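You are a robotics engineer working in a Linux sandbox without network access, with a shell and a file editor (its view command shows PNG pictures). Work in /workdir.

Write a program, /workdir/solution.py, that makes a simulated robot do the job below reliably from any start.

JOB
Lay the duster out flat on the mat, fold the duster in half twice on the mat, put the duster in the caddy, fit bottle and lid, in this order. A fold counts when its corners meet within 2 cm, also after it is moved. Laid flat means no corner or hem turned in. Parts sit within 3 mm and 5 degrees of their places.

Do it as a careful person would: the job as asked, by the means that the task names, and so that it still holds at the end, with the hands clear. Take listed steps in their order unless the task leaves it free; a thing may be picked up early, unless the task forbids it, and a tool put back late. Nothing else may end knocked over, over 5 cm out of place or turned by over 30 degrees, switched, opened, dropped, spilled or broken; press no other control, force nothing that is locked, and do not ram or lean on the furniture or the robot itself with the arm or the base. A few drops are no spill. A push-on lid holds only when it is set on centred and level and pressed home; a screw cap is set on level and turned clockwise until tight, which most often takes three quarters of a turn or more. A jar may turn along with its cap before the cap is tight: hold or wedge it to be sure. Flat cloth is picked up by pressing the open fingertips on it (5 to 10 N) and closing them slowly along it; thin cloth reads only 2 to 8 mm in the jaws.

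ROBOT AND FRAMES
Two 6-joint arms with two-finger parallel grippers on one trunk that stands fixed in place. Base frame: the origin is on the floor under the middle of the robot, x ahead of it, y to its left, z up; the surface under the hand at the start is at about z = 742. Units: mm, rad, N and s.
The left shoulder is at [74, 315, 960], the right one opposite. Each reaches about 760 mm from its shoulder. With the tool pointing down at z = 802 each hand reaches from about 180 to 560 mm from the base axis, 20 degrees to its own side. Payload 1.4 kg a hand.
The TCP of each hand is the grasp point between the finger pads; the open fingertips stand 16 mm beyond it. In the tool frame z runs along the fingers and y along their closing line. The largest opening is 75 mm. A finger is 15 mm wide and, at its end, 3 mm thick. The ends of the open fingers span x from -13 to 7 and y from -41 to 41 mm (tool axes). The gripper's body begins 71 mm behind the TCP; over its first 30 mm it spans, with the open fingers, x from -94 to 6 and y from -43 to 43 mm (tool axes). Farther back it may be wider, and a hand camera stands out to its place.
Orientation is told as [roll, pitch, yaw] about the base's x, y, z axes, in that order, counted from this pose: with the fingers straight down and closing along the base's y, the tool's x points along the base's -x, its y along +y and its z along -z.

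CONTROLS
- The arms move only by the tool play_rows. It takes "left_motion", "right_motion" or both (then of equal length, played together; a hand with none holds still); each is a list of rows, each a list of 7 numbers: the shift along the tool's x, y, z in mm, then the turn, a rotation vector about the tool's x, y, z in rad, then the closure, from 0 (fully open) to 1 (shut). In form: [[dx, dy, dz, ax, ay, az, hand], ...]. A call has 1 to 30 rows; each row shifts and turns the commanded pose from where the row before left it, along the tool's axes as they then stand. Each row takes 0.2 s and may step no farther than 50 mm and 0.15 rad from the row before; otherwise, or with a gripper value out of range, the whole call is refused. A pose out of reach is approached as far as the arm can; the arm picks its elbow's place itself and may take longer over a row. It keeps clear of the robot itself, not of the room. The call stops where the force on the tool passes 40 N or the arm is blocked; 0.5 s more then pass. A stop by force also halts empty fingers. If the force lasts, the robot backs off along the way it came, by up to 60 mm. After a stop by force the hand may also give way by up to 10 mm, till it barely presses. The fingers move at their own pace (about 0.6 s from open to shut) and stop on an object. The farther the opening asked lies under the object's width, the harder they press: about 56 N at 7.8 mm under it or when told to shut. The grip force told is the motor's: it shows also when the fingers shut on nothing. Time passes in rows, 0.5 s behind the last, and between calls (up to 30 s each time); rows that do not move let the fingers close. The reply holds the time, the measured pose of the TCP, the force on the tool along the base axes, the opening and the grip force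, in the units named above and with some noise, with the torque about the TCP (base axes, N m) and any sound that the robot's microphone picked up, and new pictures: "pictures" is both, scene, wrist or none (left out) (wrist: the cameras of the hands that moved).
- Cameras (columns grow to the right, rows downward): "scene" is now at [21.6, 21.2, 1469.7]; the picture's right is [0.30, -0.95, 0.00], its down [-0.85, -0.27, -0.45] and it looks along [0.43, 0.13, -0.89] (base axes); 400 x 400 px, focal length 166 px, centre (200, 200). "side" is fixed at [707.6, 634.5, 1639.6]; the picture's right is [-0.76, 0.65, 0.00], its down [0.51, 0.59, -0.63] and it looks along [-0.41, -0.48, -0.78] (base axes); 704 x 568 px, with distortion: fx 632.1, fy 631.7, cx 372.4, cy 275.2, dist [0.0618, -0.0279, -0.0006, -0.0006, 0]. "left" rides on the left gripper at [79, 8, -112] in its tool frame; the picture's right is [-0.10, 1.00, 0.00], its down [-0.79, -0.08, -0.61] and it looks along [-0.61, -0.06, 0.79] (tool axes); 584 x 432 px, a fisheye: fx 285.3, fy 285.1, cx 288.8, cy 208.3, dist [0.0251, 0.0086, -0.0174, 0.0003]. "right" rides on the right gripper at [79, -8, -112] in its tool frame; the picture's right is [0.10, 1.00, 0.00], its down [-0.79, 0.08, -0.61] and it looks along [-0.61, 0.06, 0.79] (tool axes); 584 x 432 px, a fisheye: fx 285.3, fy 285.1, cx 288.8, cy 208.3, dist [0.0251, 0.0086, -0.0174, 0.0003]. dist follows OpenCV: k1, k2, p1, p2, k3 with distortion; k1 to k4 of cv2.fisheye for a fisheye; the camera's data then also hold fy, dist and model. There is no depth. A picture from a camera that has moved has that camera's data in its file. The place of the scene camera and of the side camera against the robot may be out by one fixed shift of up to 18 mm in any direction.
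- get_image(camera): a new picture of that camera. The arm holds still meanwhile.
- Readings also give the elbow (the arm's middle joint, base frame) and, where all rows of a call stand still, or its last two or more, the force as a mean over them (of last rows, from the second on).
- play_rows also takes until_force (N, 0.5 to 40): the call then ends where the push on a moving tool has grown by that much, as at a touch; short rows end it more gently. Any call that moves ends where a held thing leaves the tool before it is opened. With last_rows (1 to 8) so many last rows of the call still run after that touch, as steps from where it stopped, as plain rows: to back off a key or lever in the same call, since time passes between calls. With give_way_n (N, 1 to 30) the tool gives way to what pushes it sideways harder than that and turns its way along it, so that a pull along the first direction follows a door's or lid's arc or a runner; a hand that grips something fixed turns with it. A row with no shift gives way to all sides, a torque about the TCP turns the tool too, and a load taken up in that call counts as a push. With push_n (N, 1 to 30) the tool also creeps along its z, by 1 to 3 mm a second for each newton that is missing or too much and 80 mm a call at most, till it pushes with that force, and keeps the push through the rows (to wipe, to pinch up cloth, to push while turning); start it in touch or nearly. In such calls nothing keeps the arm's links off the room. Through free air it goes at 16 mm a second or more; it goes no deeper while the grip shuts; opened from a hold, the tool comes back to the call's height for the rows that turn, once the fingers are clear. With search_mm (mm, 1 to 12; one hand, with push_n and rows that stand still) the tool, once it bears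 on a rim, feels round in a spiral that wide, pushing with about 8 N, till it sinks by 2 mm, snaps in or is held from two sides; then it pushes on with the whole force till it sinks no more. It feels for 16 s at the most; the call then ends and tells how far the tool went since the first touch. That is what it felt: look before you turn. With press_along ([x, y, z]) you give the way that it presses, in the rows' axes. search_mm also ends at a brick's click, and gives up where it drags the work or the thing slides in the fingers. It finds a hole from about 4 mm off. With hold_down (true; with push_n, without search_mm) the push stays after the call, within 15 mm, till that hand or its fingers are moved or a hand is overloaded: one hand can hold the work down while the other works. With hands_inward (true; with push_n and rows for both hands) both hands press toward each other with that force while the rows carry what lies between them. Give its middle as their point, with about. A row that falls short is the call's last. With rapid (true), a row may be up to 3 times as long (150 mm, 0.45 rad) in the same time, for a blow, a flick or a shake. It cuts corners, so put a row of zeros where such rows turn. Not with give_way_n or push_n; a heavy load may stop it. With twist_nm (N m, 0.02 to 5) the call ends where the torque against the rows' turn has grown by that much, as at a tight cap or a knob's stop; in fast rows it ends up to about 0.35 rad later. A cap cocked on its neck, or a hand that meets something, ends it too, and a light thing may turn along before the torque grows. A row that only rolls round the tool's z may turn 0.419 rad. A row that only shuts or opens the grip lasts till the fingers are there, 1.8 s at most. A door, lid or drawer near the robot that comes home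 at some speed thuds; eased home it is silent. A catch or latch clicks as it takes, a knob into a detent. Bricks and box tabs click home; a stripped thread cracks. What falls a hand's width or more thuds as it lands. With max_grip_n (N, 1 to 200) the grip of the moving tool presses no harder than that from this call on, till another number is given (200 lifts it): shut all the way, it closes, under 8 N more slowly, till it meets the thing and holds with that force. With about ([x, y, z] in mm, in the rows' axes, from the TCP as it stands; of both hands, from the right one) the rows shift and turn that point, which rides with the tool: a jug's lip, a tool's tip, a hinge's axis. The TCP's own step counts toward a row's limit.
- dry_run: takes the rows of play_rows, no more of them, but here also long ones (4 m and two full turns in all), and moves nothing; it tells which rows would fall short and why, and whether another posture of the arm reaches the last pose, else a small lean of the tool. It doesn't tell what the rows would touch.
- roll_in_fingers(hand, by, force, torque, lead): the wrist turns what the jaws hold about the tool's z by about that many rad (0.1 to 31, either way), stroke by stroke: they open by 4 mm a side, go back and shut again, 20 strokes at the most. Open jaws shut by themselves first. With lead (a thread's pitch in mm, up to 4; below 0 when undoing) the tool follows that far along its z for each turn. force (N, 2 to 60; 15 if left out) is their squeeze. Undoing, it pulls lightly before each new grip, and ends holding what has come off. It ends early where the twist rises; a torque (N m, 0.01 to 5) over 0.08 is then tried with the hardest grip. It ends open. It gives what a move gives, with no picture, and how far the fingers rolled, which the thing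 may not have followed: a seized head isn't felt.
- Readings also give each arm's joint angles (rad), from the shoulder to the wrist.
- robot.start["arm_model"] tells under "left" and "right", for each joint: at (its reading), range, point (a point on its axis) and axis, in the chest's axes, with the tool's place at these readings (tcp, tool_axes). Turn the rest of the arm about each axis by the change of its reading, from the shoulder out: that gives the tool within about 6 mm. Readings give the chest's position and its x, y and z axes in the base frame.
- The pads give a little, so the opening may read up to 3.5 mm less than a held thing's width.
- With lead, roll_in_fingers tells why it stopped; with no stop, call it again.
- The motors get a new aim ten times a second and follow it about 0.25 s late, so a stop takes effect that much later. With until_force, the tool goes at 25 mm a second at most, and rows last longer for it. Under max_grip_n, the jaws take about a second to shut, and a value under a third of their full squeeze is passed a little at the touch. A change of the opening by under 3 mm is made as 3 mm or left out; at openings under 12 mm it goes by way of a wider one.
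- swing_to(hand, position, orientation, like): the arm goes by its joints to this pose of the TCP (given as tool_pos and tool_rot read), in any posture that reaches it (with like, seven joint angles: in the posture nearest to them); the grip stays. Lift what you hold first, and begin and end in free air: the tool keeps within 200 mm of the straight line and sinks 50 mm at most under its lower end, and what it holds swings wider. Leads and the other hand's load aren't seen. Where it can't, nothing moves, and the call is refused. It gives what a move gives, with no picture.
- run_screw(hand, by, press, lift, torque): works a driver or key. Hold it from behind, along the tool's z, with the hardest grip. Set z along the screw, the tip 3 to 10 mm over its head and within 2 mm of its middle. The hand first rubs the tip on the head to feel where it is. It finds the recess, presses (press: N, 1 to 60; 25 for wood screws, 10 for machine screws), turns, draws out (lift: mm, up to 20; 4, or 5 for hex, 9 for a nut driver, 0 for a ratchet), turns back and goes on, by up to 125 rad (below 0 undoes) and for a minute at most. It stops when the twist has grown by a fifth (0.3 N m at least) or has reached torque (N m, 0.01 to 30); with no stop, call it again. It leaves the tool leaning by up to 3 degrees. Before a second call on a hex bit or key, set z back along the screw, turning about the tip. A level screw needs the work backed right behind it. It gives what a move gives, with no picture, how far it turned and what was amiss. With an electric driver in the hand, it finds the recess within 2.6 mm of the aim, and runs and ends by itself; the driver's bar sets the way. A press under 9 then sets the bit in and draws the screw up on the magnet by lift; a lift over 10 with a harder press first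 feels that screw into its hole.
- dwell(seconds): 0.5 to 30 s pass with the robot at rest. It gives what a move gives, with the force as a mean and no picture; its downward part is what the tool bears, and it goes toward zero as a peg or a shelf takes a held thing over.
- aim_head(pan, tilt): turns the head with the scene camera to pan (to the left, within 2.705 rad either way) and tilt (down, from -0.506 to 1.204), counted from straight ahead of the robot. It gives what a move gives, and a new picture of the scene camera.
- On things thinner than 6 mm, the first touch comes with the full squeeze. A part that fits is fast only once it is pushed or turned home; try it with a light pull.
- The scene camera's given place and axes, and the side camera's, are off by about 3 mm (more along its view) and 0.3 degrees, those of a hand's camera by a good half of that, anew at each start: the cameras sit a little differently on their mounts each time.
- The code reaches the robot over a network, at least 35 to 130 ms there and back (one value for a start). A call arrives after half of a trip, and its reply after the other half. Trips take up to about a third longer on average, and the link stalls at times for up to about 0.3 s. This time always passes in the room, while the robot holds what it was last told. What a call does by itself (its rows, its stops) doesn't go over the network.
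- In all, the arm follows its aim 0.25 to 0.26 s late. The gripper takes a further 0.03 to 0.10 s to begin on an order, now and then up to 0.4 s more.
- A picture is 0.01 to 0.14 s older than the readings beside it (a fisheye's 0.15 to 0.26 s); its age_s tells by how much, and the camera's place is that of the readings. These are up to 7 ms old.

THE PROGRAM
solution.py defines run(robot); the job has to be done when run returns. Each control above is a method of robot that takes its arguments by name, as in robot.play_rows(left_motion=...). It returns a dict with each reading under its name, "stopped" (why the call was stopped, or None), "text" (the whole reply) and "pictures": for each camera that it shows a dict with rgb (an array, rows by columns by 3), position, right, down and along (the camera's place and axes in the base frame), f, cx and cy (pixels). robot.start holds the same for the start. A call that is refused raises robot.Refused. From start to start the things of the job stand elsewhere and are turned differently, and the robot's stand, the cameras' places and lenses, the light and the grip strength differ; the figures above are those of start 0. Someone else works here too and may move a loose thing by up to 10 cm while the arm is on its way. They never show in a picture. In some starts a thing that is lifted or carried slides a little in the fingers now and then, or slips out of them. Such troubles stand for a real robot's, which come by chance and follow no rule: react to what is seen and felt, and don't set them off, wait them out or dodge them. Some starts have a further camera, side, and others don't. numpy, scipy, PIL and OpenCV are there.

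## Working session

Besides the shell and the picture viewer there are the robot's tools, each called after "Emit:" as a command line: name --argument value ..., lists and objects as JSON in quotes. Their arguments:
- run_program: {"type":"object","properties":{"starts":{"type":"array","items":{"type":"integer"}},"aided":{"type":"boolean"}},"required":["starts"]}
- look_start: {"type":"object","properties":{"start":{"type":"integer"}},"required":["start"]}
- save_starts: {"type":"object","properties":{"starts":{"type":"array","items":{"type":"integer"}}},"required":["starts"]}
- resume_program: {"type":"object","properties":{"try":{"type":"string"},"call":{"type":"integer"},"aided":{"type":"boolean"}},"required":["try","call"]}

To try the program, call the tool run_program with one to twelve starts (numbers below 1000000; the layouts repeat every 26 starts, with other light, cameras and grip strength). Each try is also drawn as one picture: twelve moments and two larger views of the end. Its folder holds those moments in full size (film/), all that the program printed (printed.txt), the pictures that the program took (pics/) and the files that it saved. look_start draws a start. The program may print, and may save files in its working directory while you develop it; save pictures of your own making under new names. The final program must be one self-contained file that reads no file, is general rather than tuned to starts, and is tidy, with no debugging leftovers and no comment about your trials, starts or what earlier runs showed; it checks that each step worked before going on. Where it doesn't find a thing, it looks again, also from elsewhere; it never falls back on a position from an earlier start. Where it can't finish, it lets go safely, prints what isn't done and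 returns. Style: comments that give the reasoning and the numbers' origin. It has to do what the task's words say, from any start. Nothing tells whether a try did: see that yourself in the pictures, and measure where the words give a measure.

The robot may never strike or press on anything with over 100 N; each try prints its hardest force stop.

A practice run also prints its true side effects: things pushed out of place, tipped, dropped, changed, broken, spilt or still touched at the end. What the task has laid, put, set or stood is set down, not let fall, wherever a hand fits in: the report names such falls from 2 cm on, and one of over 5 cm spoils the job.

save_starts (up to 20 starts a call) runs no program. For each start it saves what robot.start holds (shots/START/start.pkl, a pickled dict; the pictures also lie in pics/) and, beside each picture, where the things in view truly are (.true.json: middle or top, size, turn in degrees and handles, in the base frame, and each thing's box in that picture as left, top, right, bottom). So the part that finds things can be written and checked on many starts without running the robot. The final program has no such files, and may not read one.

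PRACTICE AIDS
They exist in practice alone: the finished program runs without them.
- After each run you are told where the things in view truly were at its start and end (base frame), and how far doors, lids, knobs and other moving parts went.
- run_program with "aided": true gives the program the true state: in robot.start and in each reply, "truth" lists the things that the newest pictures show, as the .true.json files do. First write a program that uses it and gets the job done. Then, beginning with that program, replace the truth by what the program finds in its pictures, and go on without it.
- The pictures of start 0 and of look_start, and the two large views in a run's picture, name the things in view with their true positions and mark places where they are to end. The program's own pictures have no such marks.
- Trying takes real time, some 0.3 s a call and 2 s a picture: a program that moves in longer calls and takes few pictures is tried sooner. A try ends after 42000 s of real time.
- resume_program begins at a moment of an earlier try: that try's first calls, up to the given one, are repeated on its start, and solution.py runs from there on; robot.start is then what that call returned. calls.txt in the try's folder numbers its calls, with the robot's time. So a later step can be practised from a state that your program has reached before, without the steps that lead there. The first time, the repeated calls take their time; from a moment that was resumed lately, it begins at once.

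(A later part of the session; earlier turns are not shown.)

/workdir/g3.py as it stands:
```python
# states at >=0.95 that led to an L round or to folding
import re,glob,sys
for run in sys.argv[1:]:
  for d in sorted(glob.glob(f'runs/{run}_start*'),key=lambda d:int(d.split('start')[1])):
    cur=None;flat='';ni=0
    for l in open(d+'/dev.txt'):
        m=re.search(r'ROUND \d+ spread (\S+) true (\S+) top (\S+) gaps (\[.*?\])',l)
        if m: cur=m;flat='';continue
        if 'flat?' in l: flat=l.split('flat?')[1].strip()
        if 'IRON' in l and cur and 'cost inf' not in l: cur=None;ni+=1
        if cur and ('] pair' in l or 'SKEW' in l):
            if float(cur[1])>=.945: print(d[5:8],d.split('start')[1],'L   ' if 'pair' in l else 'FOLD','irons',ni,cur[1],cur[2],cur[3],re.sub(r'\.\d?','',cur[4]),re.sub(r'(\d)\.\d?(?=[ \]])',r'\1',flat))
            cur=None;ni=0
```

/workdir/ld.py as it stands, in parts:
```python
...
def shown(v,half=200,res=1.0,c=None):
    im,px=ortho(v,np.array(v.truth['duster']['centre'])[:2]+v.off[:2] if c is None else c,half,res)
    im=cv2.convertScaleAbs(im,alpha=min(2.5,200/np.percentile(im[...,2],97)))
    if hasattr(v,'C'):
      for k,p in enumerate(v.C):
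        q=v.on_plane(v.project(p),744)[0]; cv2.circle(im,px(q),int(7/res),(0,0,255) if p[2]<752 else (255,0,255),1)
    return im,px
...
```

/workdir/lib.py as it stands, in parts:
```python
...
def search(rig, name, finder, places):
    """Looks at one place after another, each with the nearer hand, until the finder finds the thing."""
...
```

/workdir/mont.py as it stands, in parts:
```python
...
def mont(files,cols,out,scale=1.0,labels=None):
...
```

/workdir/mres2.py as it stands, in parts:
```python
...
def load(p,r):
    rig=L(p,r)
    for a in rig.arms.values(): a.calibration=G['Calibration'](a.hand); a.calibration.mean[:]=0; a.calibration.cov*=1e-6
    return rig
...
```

```bash
cd /workdir; for s in 110 112 113 115 120 116 118; do echo "== $s"; awk '/SKEW/{p=1} p{print} /FOLD size/{if(p) exit}' runs/056_start$s/dev.txt | grep -v "  tips\|look_at\|fold_twice\|view.* pinch" | cut -c1-235; done; python3 t101.py 056
```

```text
== 110
[320 669s] SKEW shear -3.54 skews 0.00 0.05 pitch -0.00 -0.00
[320 669s] plan 3.92 [('left', array([491.99725438, 183.2526358 , 742.        ]), -1.59, -0.0), ('right', array([487.37877018, -77.46833283, 742.        ]), -1.54, -0.0)]
[328 684s] PINCH left Spot [492.3 198.3 744. ] q 0.00 angle 0.00 own 0 147.24 bite 44.00 draw 0.00 cost 0.00 yaw -91 pitch -0.00 shift [0. 2. 0.] err [ 2.  -0.4  2.2] F [-2.6  0.4  8.3]
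[328 684s] PINCH right Spot [487.1 -93.1 744. ] q 0.00 angle 0.00 own 1 147.32 bite 44.00 draw 0.00 cost 0.25 yaw -88 pitch -0.00 shift [0. 1. 0.] err [-3.3 -1.1  2.8] F [5.1 1.4 9.9]
[330 688s] lifted [2.3, 2.3]
[330 688s] drape [451.  50.] twist 1.42 way [-17.  -98.5] run 240 width 261.76 cost 1.56
[332 691s] view 54 draped_side   [[475, 208, 781], [479, -84, 771], [469, -95, 768], [459, 193, 764]] 0.12
[336 702s] view 55 laid left 0 [0. 0. 0. 0. 0. 0.] [[293, 138, 743], [585, 105, 752], [600, 100, 743], [308, 149, 743]] 0.50
[337 702s] view 56 laid right 0 [0. 0. 0. 0. 0. 0.] [[293, 138, 743], [585, 105, 752], [600, 100, 743], [308, 149, 743]] 0.50
[342 712s] FOLD size [146.3 302.3] at [450.6  55.4] yaw 4.56 stray -8.57 4.27 spread 0.50 gaps [292.   19.  296.1  17.8 308.4 279.6] top 770.00 open 0.51
== 112
[273 587s] SKEW shear -1.30 skews 0.00 0.05 pitch -0.00 -0.30
[273 587s] plan 4.04 [('left', array([436.6172548 , 177.23281732, 742.        ]), -1.63, -0.0), ('right', array([420.68939637, -77.61287931, 743.77312124]), -1.58, -0.3)]
[280 603s] PINCH left Spot [437.5 192.2 744. ] q 0.00 angle 0.00 own 0 148.00 bite 44.00 draw 0.00 cost 0.00 yaw -93 pitch -0.00 shift [0.1 1.  0. ] err [1.8 0.3 4.2] F [ 2.8 -3.3 11.2]
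[280 603s] PINCH right Spot [419.7 -98.2 744. ] q 0.00 angle 0.00 own 3 137.78 bite 44.00 draw 0.00 cost 0.98 yaw -90 pitch -0.30 shift [-0.1 -1.   0. ] err [ 0.4 -1.   2.8] F [-1.6 -0.3  9.7]
[282 607s] lifted [2.2, 2.2]
[282 607s] drape [430.  -0.] twist 1.46 way [-16.9 -98.6] run 240 width 257.35 cost 1.66
[284 610s] view 48 draped_side   [[453, 200, 766], [449, 194, 767], [428, -94, 764], [451, -84, 774]] 0.07
[288 623s] view 49 laid left 0 [0. 0. 0. 0. 0. 0.] [[307, 106, 754], [311, 101, 750], [603, 55, 743], [590, 49, 764]] 0.50
[289 623s] view 50 laid right 0 [0. 0. 0. 0. 0. 0.] [[307, 106, 754], [311, 101, 750], [603, 55, 743], [590, 49, 764]] 0.50
[294 633s] FOLD size [147.5 296.7] at [435.6   8.9] yaw 4.56 stray -7.12 3.48 spread 0.50 gaps [  6.5 295.8  26.8 288.4 301.  283.5] top 765.00 open 0.51
== 113
[221 467s] SKEW shear -7.81 skews 0.00 0.00 pitch -0.00 -0.20
[221 467s] plan 6.83 [('left', array([486.21162286, 260.80367052, 742.        ]), -1.48, -0.0), ('right', array([510.17579879,   5.80470514, 743.19201598]), -1.48, -0.2)]
[228 479s] PINCH left Spot [484.8 275.7 744. ] q 0.00 angle 0.00 own 0 146.46 bite 44.00 draw 0.00 cost 0.00 yaw -84 pitch -0.00 shift [ 0.2 -2.   0. ] err [-3.1 -0.9  2.7] F [0.3 0.4 8.7]
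[228 479s] PINCH right Spot [512.  -14.1 744. ] q 0.00 angle 0.00 own 1 146.30 bite 44.00 draw 0.00 cost 0.33 yaw -84 pitch -0.20 shift [ 0.1 -1.   0. ] err [-3.7  1.6  4.3] F [ 1.6 -0.1 10. ]
[230 483s] lifted [2.2, 2.7]
[230 483s] drape [475.  31.] twist 1.31 way [-16.6 -98.6] run 240 width 255.13 cost 2.87
[232 486s] view 40 draped_side   [[494, 279, 772], [501, -11, 755], [496, -10, 755], [465, 277, 772]] 0.09
[236 497s] view 41 laid left 0 [0. 0. 0. 0. 0. 0.] [[343, 128, 744], [632, 87, 745], [639, 76, 743], [346, 128, 743]] 0.50
[237 497s] view 42 laid right 0 [0. 0. 0. 0. 0. 0.] [[343, 128, 744], [632, 87, 745], [639, 76, 743], [346, 128, 743]] 0.50
[242 507s] FOLD size [149.2 299.7] at [482.1  35. ] yaw 4.58 stray -12.80 3.88 spread 0.50 gaps [291.9  13.2 297.6   3.2 300.5 288.9] top 764.00 open 0.51
== 115
[280 606s] SKEW shear -0.10 skews 0.00 0.05 pitch -0.00 -0.00
[280 606s] plan 5.49 [('left', array([494.12297483, 221.06030788, 742.        ]), -1.55, -0.0), ('right', array([500.61565823, -40.2321166 , 742.        ]), -1.5, -0.0)]
[287 619s] PINCH left Spot [493.8 236.1 744. ] q 0.00 angle 0.00 own 0 143.88 bite 44.00 draw 0.00 cost 0.00 yaw -88 pitch -0.00 shift [ 0. -1.  0.] err [-1.2  0.7  4.3] F [-3.3  0.1 11.5]
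[287 619s] PINCH right Spot [501.  -55.8 744. ] q 0.00 angle 0.00 own 1 145.63 bite 44.00 draw 0.00 cost 0.25 yaw -85 pitch -0.00 shift [ 0. -0.  0.] err [-2.   0.6  3.7] F [-6.2 -3.8  9.1]
[289 623s] lifted [2.2, 2.2]
[289 623s] drape [495.  11.] twist 1.24 way [-30.  -95.4] run 240 width 260.37 cost 1.67
[291 626s] view 48 draped_side   [[492, 249, 786], [495, -44, 763], [478, -53, 765], [469, 234, 770]] 0.12
[295 636s] view 49 laid left 0 [0. 0. 0. 0. 0. 0.] [[360, 118, 746], [649, 55, 751], [661, 50, 743], [386, 111, 743]] 0.50
[296 636s] view 50 laid right 0 [0. 0. 0. 0. 0. 0.] [[360, 118, 746], [649, 55, 751], [661, 50, 743], [386, 111, 743]] 0.50
[301 648s] FOLD size [145.7 305.1] at [494.9  16.6] yaw 4.47 stray -12.04 6.89 spread 0.51 gaps [296.   17.2 282.8  28.6 310.9 268.1] top 767.00 open 0.51
== 120
[262 575s] SKEW shear -0.71 skews 0.00 0.00 pitch -0.00 -0.00
[262 575s] plan 4.80 [('left', array([498.59868966,  92.65203494, 742.        ]), -1.5, -0.0), ('right', array([ 517.534229  , -167.00008839,  742.        ]), -1.5, -0.0)]
[269 596s] PINCH left Spot [497.5 107.6 744. ] q 0.00 angle 0.00 own 2 148.65 bite 44.00 draw 0.00 cost 0.00 yaw -85 pitch -0.00 shift [-0.1  1.   0. ] err [-0.8  2.   1.5] F [ 1.2 -0.5 10. ]
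[269 596s] PINCH right Spot [ 518.6 -182.   744. ] q 0.00 angle 0.00 own 1 117.20 bite 44.00 draw 0.00 cost 0.00 yaw -85 pitch -0.00 shift [ 0.4 -5.   0. ] err [0.8 1.2 2.2] F [-0.7 -0.3  7.9]
[271 600s] lifted [2.0, 2.4]
[271 600s] drape [439.  50.] twist 1.33 way [-17.  -98.5] run 200 width 266.34 cost 1.68
[273 602s] view 48 draped_side   [[509, -181, 768], [519, -158, 795], [500, 109, 765], [497, 110, 765]] 0.08
[277 613s] view 49 laid left 0 [0. 0. 0. 0. 0. 0.] [[603, 98, 747], [573, 84, 744], [309, 155, 744], [313, 155, 743]] 0.49
[278 613s] view 50 laid right 0 [0. 0. 0. 0. 0. 0.] [[603, 98, 747], [573, 84, 744], [309, 155, 744], [313, 155, 743]] 0.49
[283 624s] FOLD size [147.4 299. ] at [443.7  57.2] yaw 4.53 stray -7.41 2.84 spread 0.50 gaps [ 33.7 272.7   4.1 294.6 298.5 268.8] top 769.00 open 0.50
== 116
[255 566s] SKEW shear -2.69 skews 0.00 0.10 pitch -0.00 -0.20
[255 566s] plan 4.19 [('left', array([485.59637482, 282.43456674, 742.        ]), -1.52, -0.0), ('right', array([498.25299186,  28.03056726, 743.19201598]), -1.42, -0.2)]
[263 581s] PINCH left Spot [484.8 297.4 744. ] q 0.00 angle 0.00 own 3 147.29 bite 44.00 draw 0.00 cost 0.00 yaw -87 pitch -0.00 shift [-0.  0.  0.] err [-1.6  0.5  2.3] F [ 0.8 -0.4  8.7]
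[263 581s] PINCH right Spot [499.8   6.9 744. ] q 0.00 angle 0.00 own 1 147.85 bite 44.00 draw 0.00 cost 1.33 yaw -81 pitch -0.20 shift [ 0.1 -2.   0. ] err [-2.4 -1.4  5.3] F [-2.6 -1.9  9.2]
[265 585s] lifted [2.2, 2.7]
[265 585s] drape [442.  50.] twist 1.35 way [-16.6 -98.6] run 240 width 256.72 cost 1.85
[267 588s] view 47 draped_side   [[494, 11, 759], [500, 15, 760], [486, 300, 769], [480, 301, 771]] 0.09
[271 599s] view 48 laid left 0 [0. 0. 0. 0. 0. 0.] [[602, 103, 745], [596, 104, 747], [308, 154, 744], [309, 152, 743]] 0.50
[272 599s] view 49 laid right 0 [0. 0. 0. 0. 0. 0.] [[602, 103, 745], [596, 104, 747], [308, 154, 744], [309, 152, 743]] 0.50
[277 610s] FOLD size [146.7 298.6] at [446.5  57.6] yaw 4.56 stray -3.12 11.56 spread 0.50 gaps [  6.4 291.3   2.2 297.1 297.4 291. ] top 768.00 open 0.51
== 118
[252 549s] SKEW shear -0.61 skews 0.00 0.00 pitch -0.00 -0.00
[252 549s] plan 3.53 [('left', array([427.975791  , 132.58171596, 742.        ]), -1.56, -0.0), ('right', array([ 429.86667587, -130.46570066,  742.        ]), -1.56, -0.0)]
[259 565s] PINCH left Spot [427.9 147.6 744. ] q 0.00 angle 0.00 own 3 148.36 bite 44.00 draw 0.00 cost 0.00 yaw -89 pitch -0.00 shift [ 0. -1.  0.] err [-1.2 -0.4  1.2] F [-4.6  1.4  9.8]
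[259 565s] PINCH right Spot [ 430.  -145.5  744. ] q 0.00 angle 0.00 own 0 147.47 bite 44.00 draw 0.00 cost 0.00 yaw -89 pitch -0.00 shift [ 0. -0.  0.] err [-1.6 -0.7  2.2] F [ 1.6 -0.1  8.9]
[261 569s] lifted [2.2, 2.1]
[261 569s] drape [430.  -0.] twist 1.39 way [-17.2 -98.5] run 240 width 262.05 cost 1.12
[263 572s] view 43 draped_side   [[434, -141, 770], [442, -140, 769], [436, 150, 766], [433, 150, 767]] 0.09
[267 583s] view 44 laid left 0 [0. 0. 0. 0. 0. 0.] [[592, 54, 743], [591, 56, 748], [299, 101, 745], [300, 97, 743]] 0.49
[268 583s] view 45 laid right 0 [0. 0. 0. 0. 0. 0.] [[592, 54, 743], [591, 56, 748], [299, 102, 745], [300, 97, 743]] 0.49
[273 594s] FOLD size [144.3 293.2] at [430.5   2.6] yaw 4.60 stray -5.91 5.23 spread 0.48 gaps [  5.7 295.3   2.2 296.6 297.6 294.4] top 764.00 open 0.50
```

View /workdir/v/a.png

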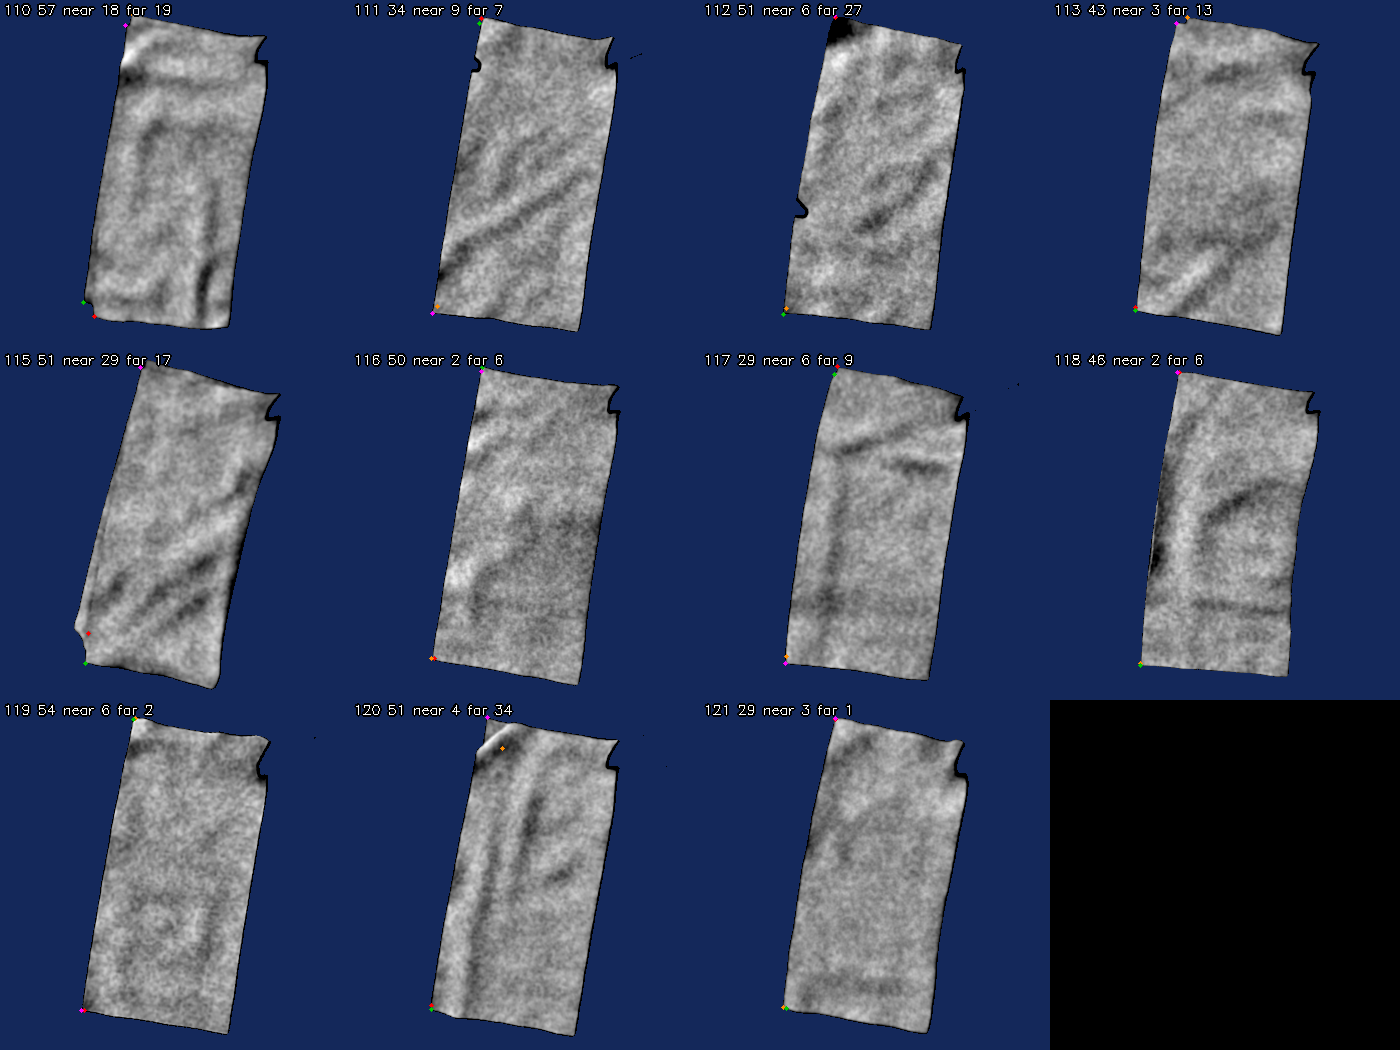

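```bash
cd /workdir; python3 g3.py 056 | tr -s ' '; python3 - <<'EOF'
from t102 import *
ims=[];labs=[]
for d in sorted(glob.glob('runs/056_start*')):
    s=d.split('start')[1]; last=[]
    for l in open(d+'/dev.txt'):
        m=re.search(r'\] view (\d+) (\S+)',l)
        if m: last=(last+[int(m[1])])[-2:]
        if 'SKEW' in l and s in ('110','112','113','115','120','116'):
            v=load('056',s,last[0]); ims.append(shown(v,200,0.9)[0]); labs.append(s); print(s,v.C.round().astype(int).tolist())
mont(ims,3,'v/a.png',1.0,labs)
EOF
```

```text
056 110 FOLD irons 6 1.00 1.00 754.00 [289 296 294 295 415 415] flaw [1 6 2 1] cut [2 2 3 3 ] out -55.04 yaw -0.03
056 111 FOLD irons 3 0.99 0.98 749.00 [296 290 296 295 418 413] flaw [1 2 2 3] cut [3 3 2 2] out -20.88 yaw 0.00
056 112 FOLD irons 8 0.99 1.00 763.00 [297 290 286 288 417 404] flaw [2 2 1 5] cut [9 9 3 3 ] out -46.90 yaw -0.06
056 113 FOLD irons 5 0.99 0.99 750.00 [290 298 295 294 412 421] flaw [1 6 3 1] cut [4 5 5 1] out -16.44 yaw 0.08
056 115 FOLD irons 4 0.98 0.99 750.00 [292 297 293 293 415 416 ] flaw [2 4 2 2] cut [3 5 5 3] out -22.54 yaw 0.02
056 116 FOLD irons 6 0.99 1.00 752.00 [296 294 295 291 414 417] flaw [1 1 1 6] cut [1 3 3 2] out -46.49 yaw 0.04
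056 117 FOLD irons 3 0.98 1.00 749.00 [296 292 293 291 418 411 ] flaw [4 2 4 1] cut [4 4 2 2] out -27.19 yaw 0.05
056 118 FOLD irons 6 0.99 1.00 752.00 [296 294 297 291 415 417] flaw [3 1 1 4] cut [3 1 1 3 ] out -54.69 yaw -0.01
056 119 FOLD irons 4 0.99 1.00 750.00 [293 289 293 295 417 411 ] flaw [1 0 1 5] cut [3 3 3 3] out -19.76 yaw -0.32
056 120 FOLD irons 5 0.98 0.98 761.00 [260 278 297 294 414 383 ] flaw [9 3 1 5] cut [10 10 2 1] out -17.71 yaw 0.06
056 121 FOLD irons 3 0.99 0.99 752.00 [296 295 289 293 411 418] flaw [1 1 7 0] cut [2 3 4 4] out -5.93 yaw -0.22
110 [[639, 194, 743], [634, -95, 754], [338, -92, 744], [344, 202, 748]]
112 [[585, 185, 747], [288, 200, 743], [271, -90, 746], [557, -102, 763]]
113 [[631, 285, 743], [658, -4, 744], [360, -26, 744], [337, 269, 745]]
115 [[638, 239, 747], [649, -53, 746], [352, -62, 743], [345, 231, 750]]
116 [[352, 0, 743], [648, 11, 745], [633, 305, 743], [338, 291, 748]]
120 [[375, -194, 748], [633, -158, 743], [646, 120, 743], [349, 99, 743]]
```

View /workdir/v/a.png

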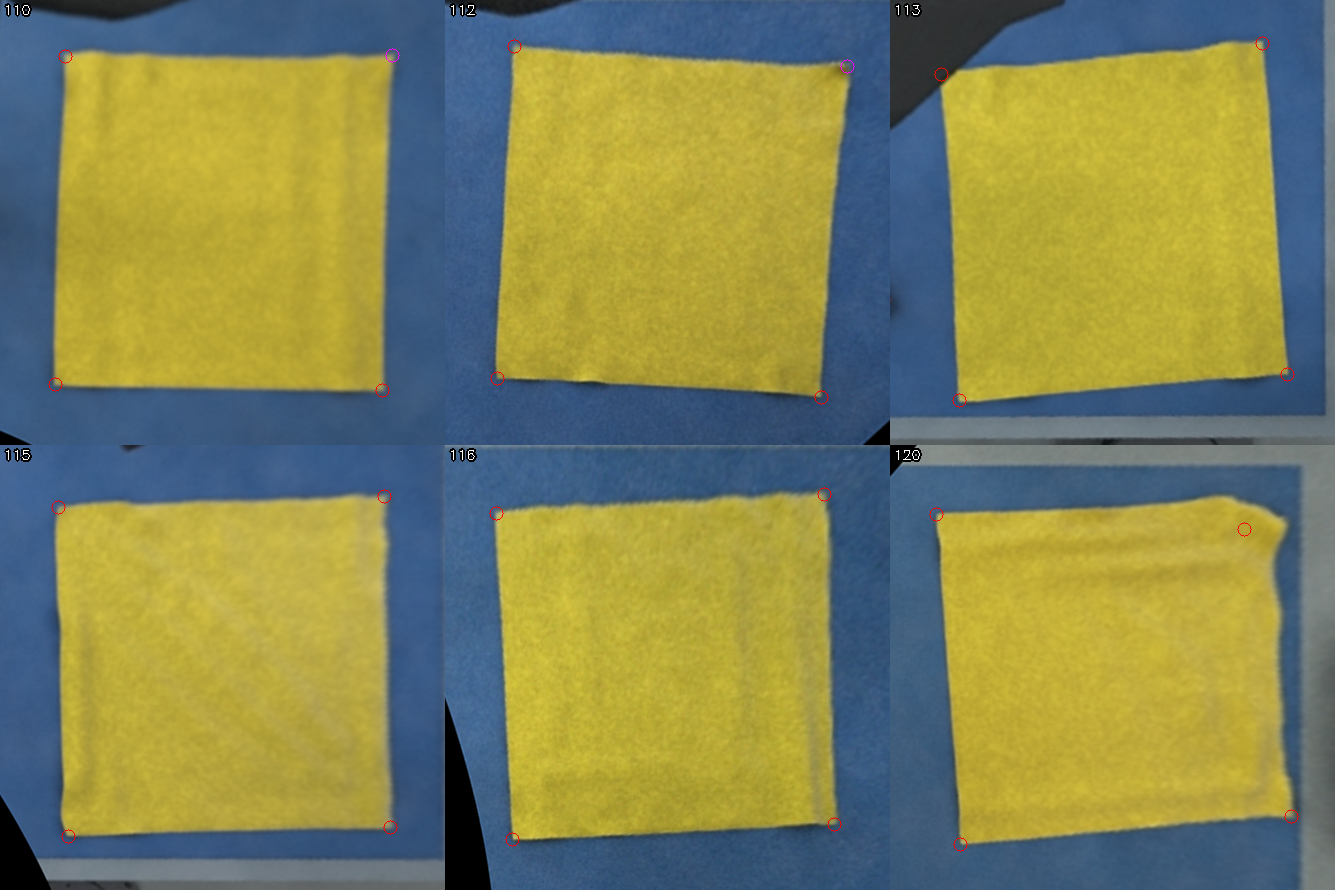

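```bash
cd /workdir; ls src; wc -l src/*.py; cat build.sh; cat e25.py; ls runs | tail -15
```

```text
dev.py
p01_geometry.py
p02_camera.py
p03_arm.py
p04_looking.py
p05_parts_sight.py
p06_cloth_sight.py
p07_pinching.py
p08_opening.py
p09_folding.py
p10_parts_work.py
p11_main.py
   119 src/dev.py
   279 src/p01_geometry.py
   187 src/p02_camera.py
   488 src/p03_arm.py
   125 src/p04_looking.py
   205 src/p05_parts_sight.py
   200 src/p06_cloth_sight.py
   308 src/p07_pinching.py
   423 src/p08_opening.py
   487 src/p09_folding.py
   417 src/p10_parts_work.py
    38 src/p11_main.py
  3276 total
#!/bin/bash
cd /workdir
cat src/p[0-9]*.py | grep -v '#DEV$' > lib.py
if [ "$1" = dev ]; then cat src/p[0-9]*.py src/dev.py $2 > solution.py; else cp lib.py solution.py; fi
python3 -c "import ast;ast.parse(open('solution.py').read());ast.parse(open('lib.py').read())"
_run, _in, _fold0 = run, lies_in_caddy, folded
def close_looks(rig, hand, corner, out, label, n=1):
    for wish, distance in ((-UP, 200), (unit(at(-out, -0.5)), 170))[:n]:
        pts = np.array([corner + at(d, 0) for d in ((0, 0), (30, 0), (-30, 0), (0, 30), (0, -30))]) - at(15 * out, 0)
        try: look_at(rig, [hand], pts, distance, wish=wish); say('CLOSE', label, len(DEV['views']) - 1)
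        except Knocked: raise
        except Failed as f: say('no close look', f)
def lies_in_caddy(rig, way):
    look_into_caddy(rig); dev_pk(rig, 'free', [], way)
    close_looks(rig, 'right', own(rig).mean(0), unit(rig.caddy.axes[1] - rig.caddy.axes[0]), 'caddy')
    view, duster = look_into_caddy(rig)
    smooth_in_caddy(rig, duster)
    view, duster = look_into_caddy(rig)
    dev_pk(rig, 'after', [], way)
    say('VERDICT seen', _fold0(duster, way, 2) is not None, 'true', gaps(rig).max(), DEV['V'])
    close_looks(rig, 'right', own(rig).mean(0), unit(rig.caddy.axes[1] - rig.caddy.axes[0]), 'caddy')
    if DEV['t'] > 470: raise TimeUp()
    return False
def folded(duster, way, folds):
    rig = DEV['rig']; box = _fold0(duster, way, folds); rough = duster.rectangle(way)
    if rig.mat.outside(duster.centre) > 0 or folds == 1: return box
    if gaps(rig).max() < 60: close_looks(rig, 'left', at(rough.place(rough.half * (-1, 1)), 748), unit(rough.axes[1] - rough.axes[0]), 'packet', 2)
    if box is None and gaps(rig).max() < 30: say('ACCEPTED by truth'); return rough
    if gaps(rig).max() > 45: say('REJECTED by truth', box is not None); return None
    return box
def run(robot):
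    DEV['limit'] = 740; DEV['V'] = dict(stack=STACK)
    try: _run(Spy(robot))
    except TimeUp: say('TIME UP')
053_start99
054_start64
055_start64
056_start110
056_start111
056_start112
056_start113
056_start114
056_start115
056_start116
056_start117
056_start118
056_start119
056_start120
056_start121
```

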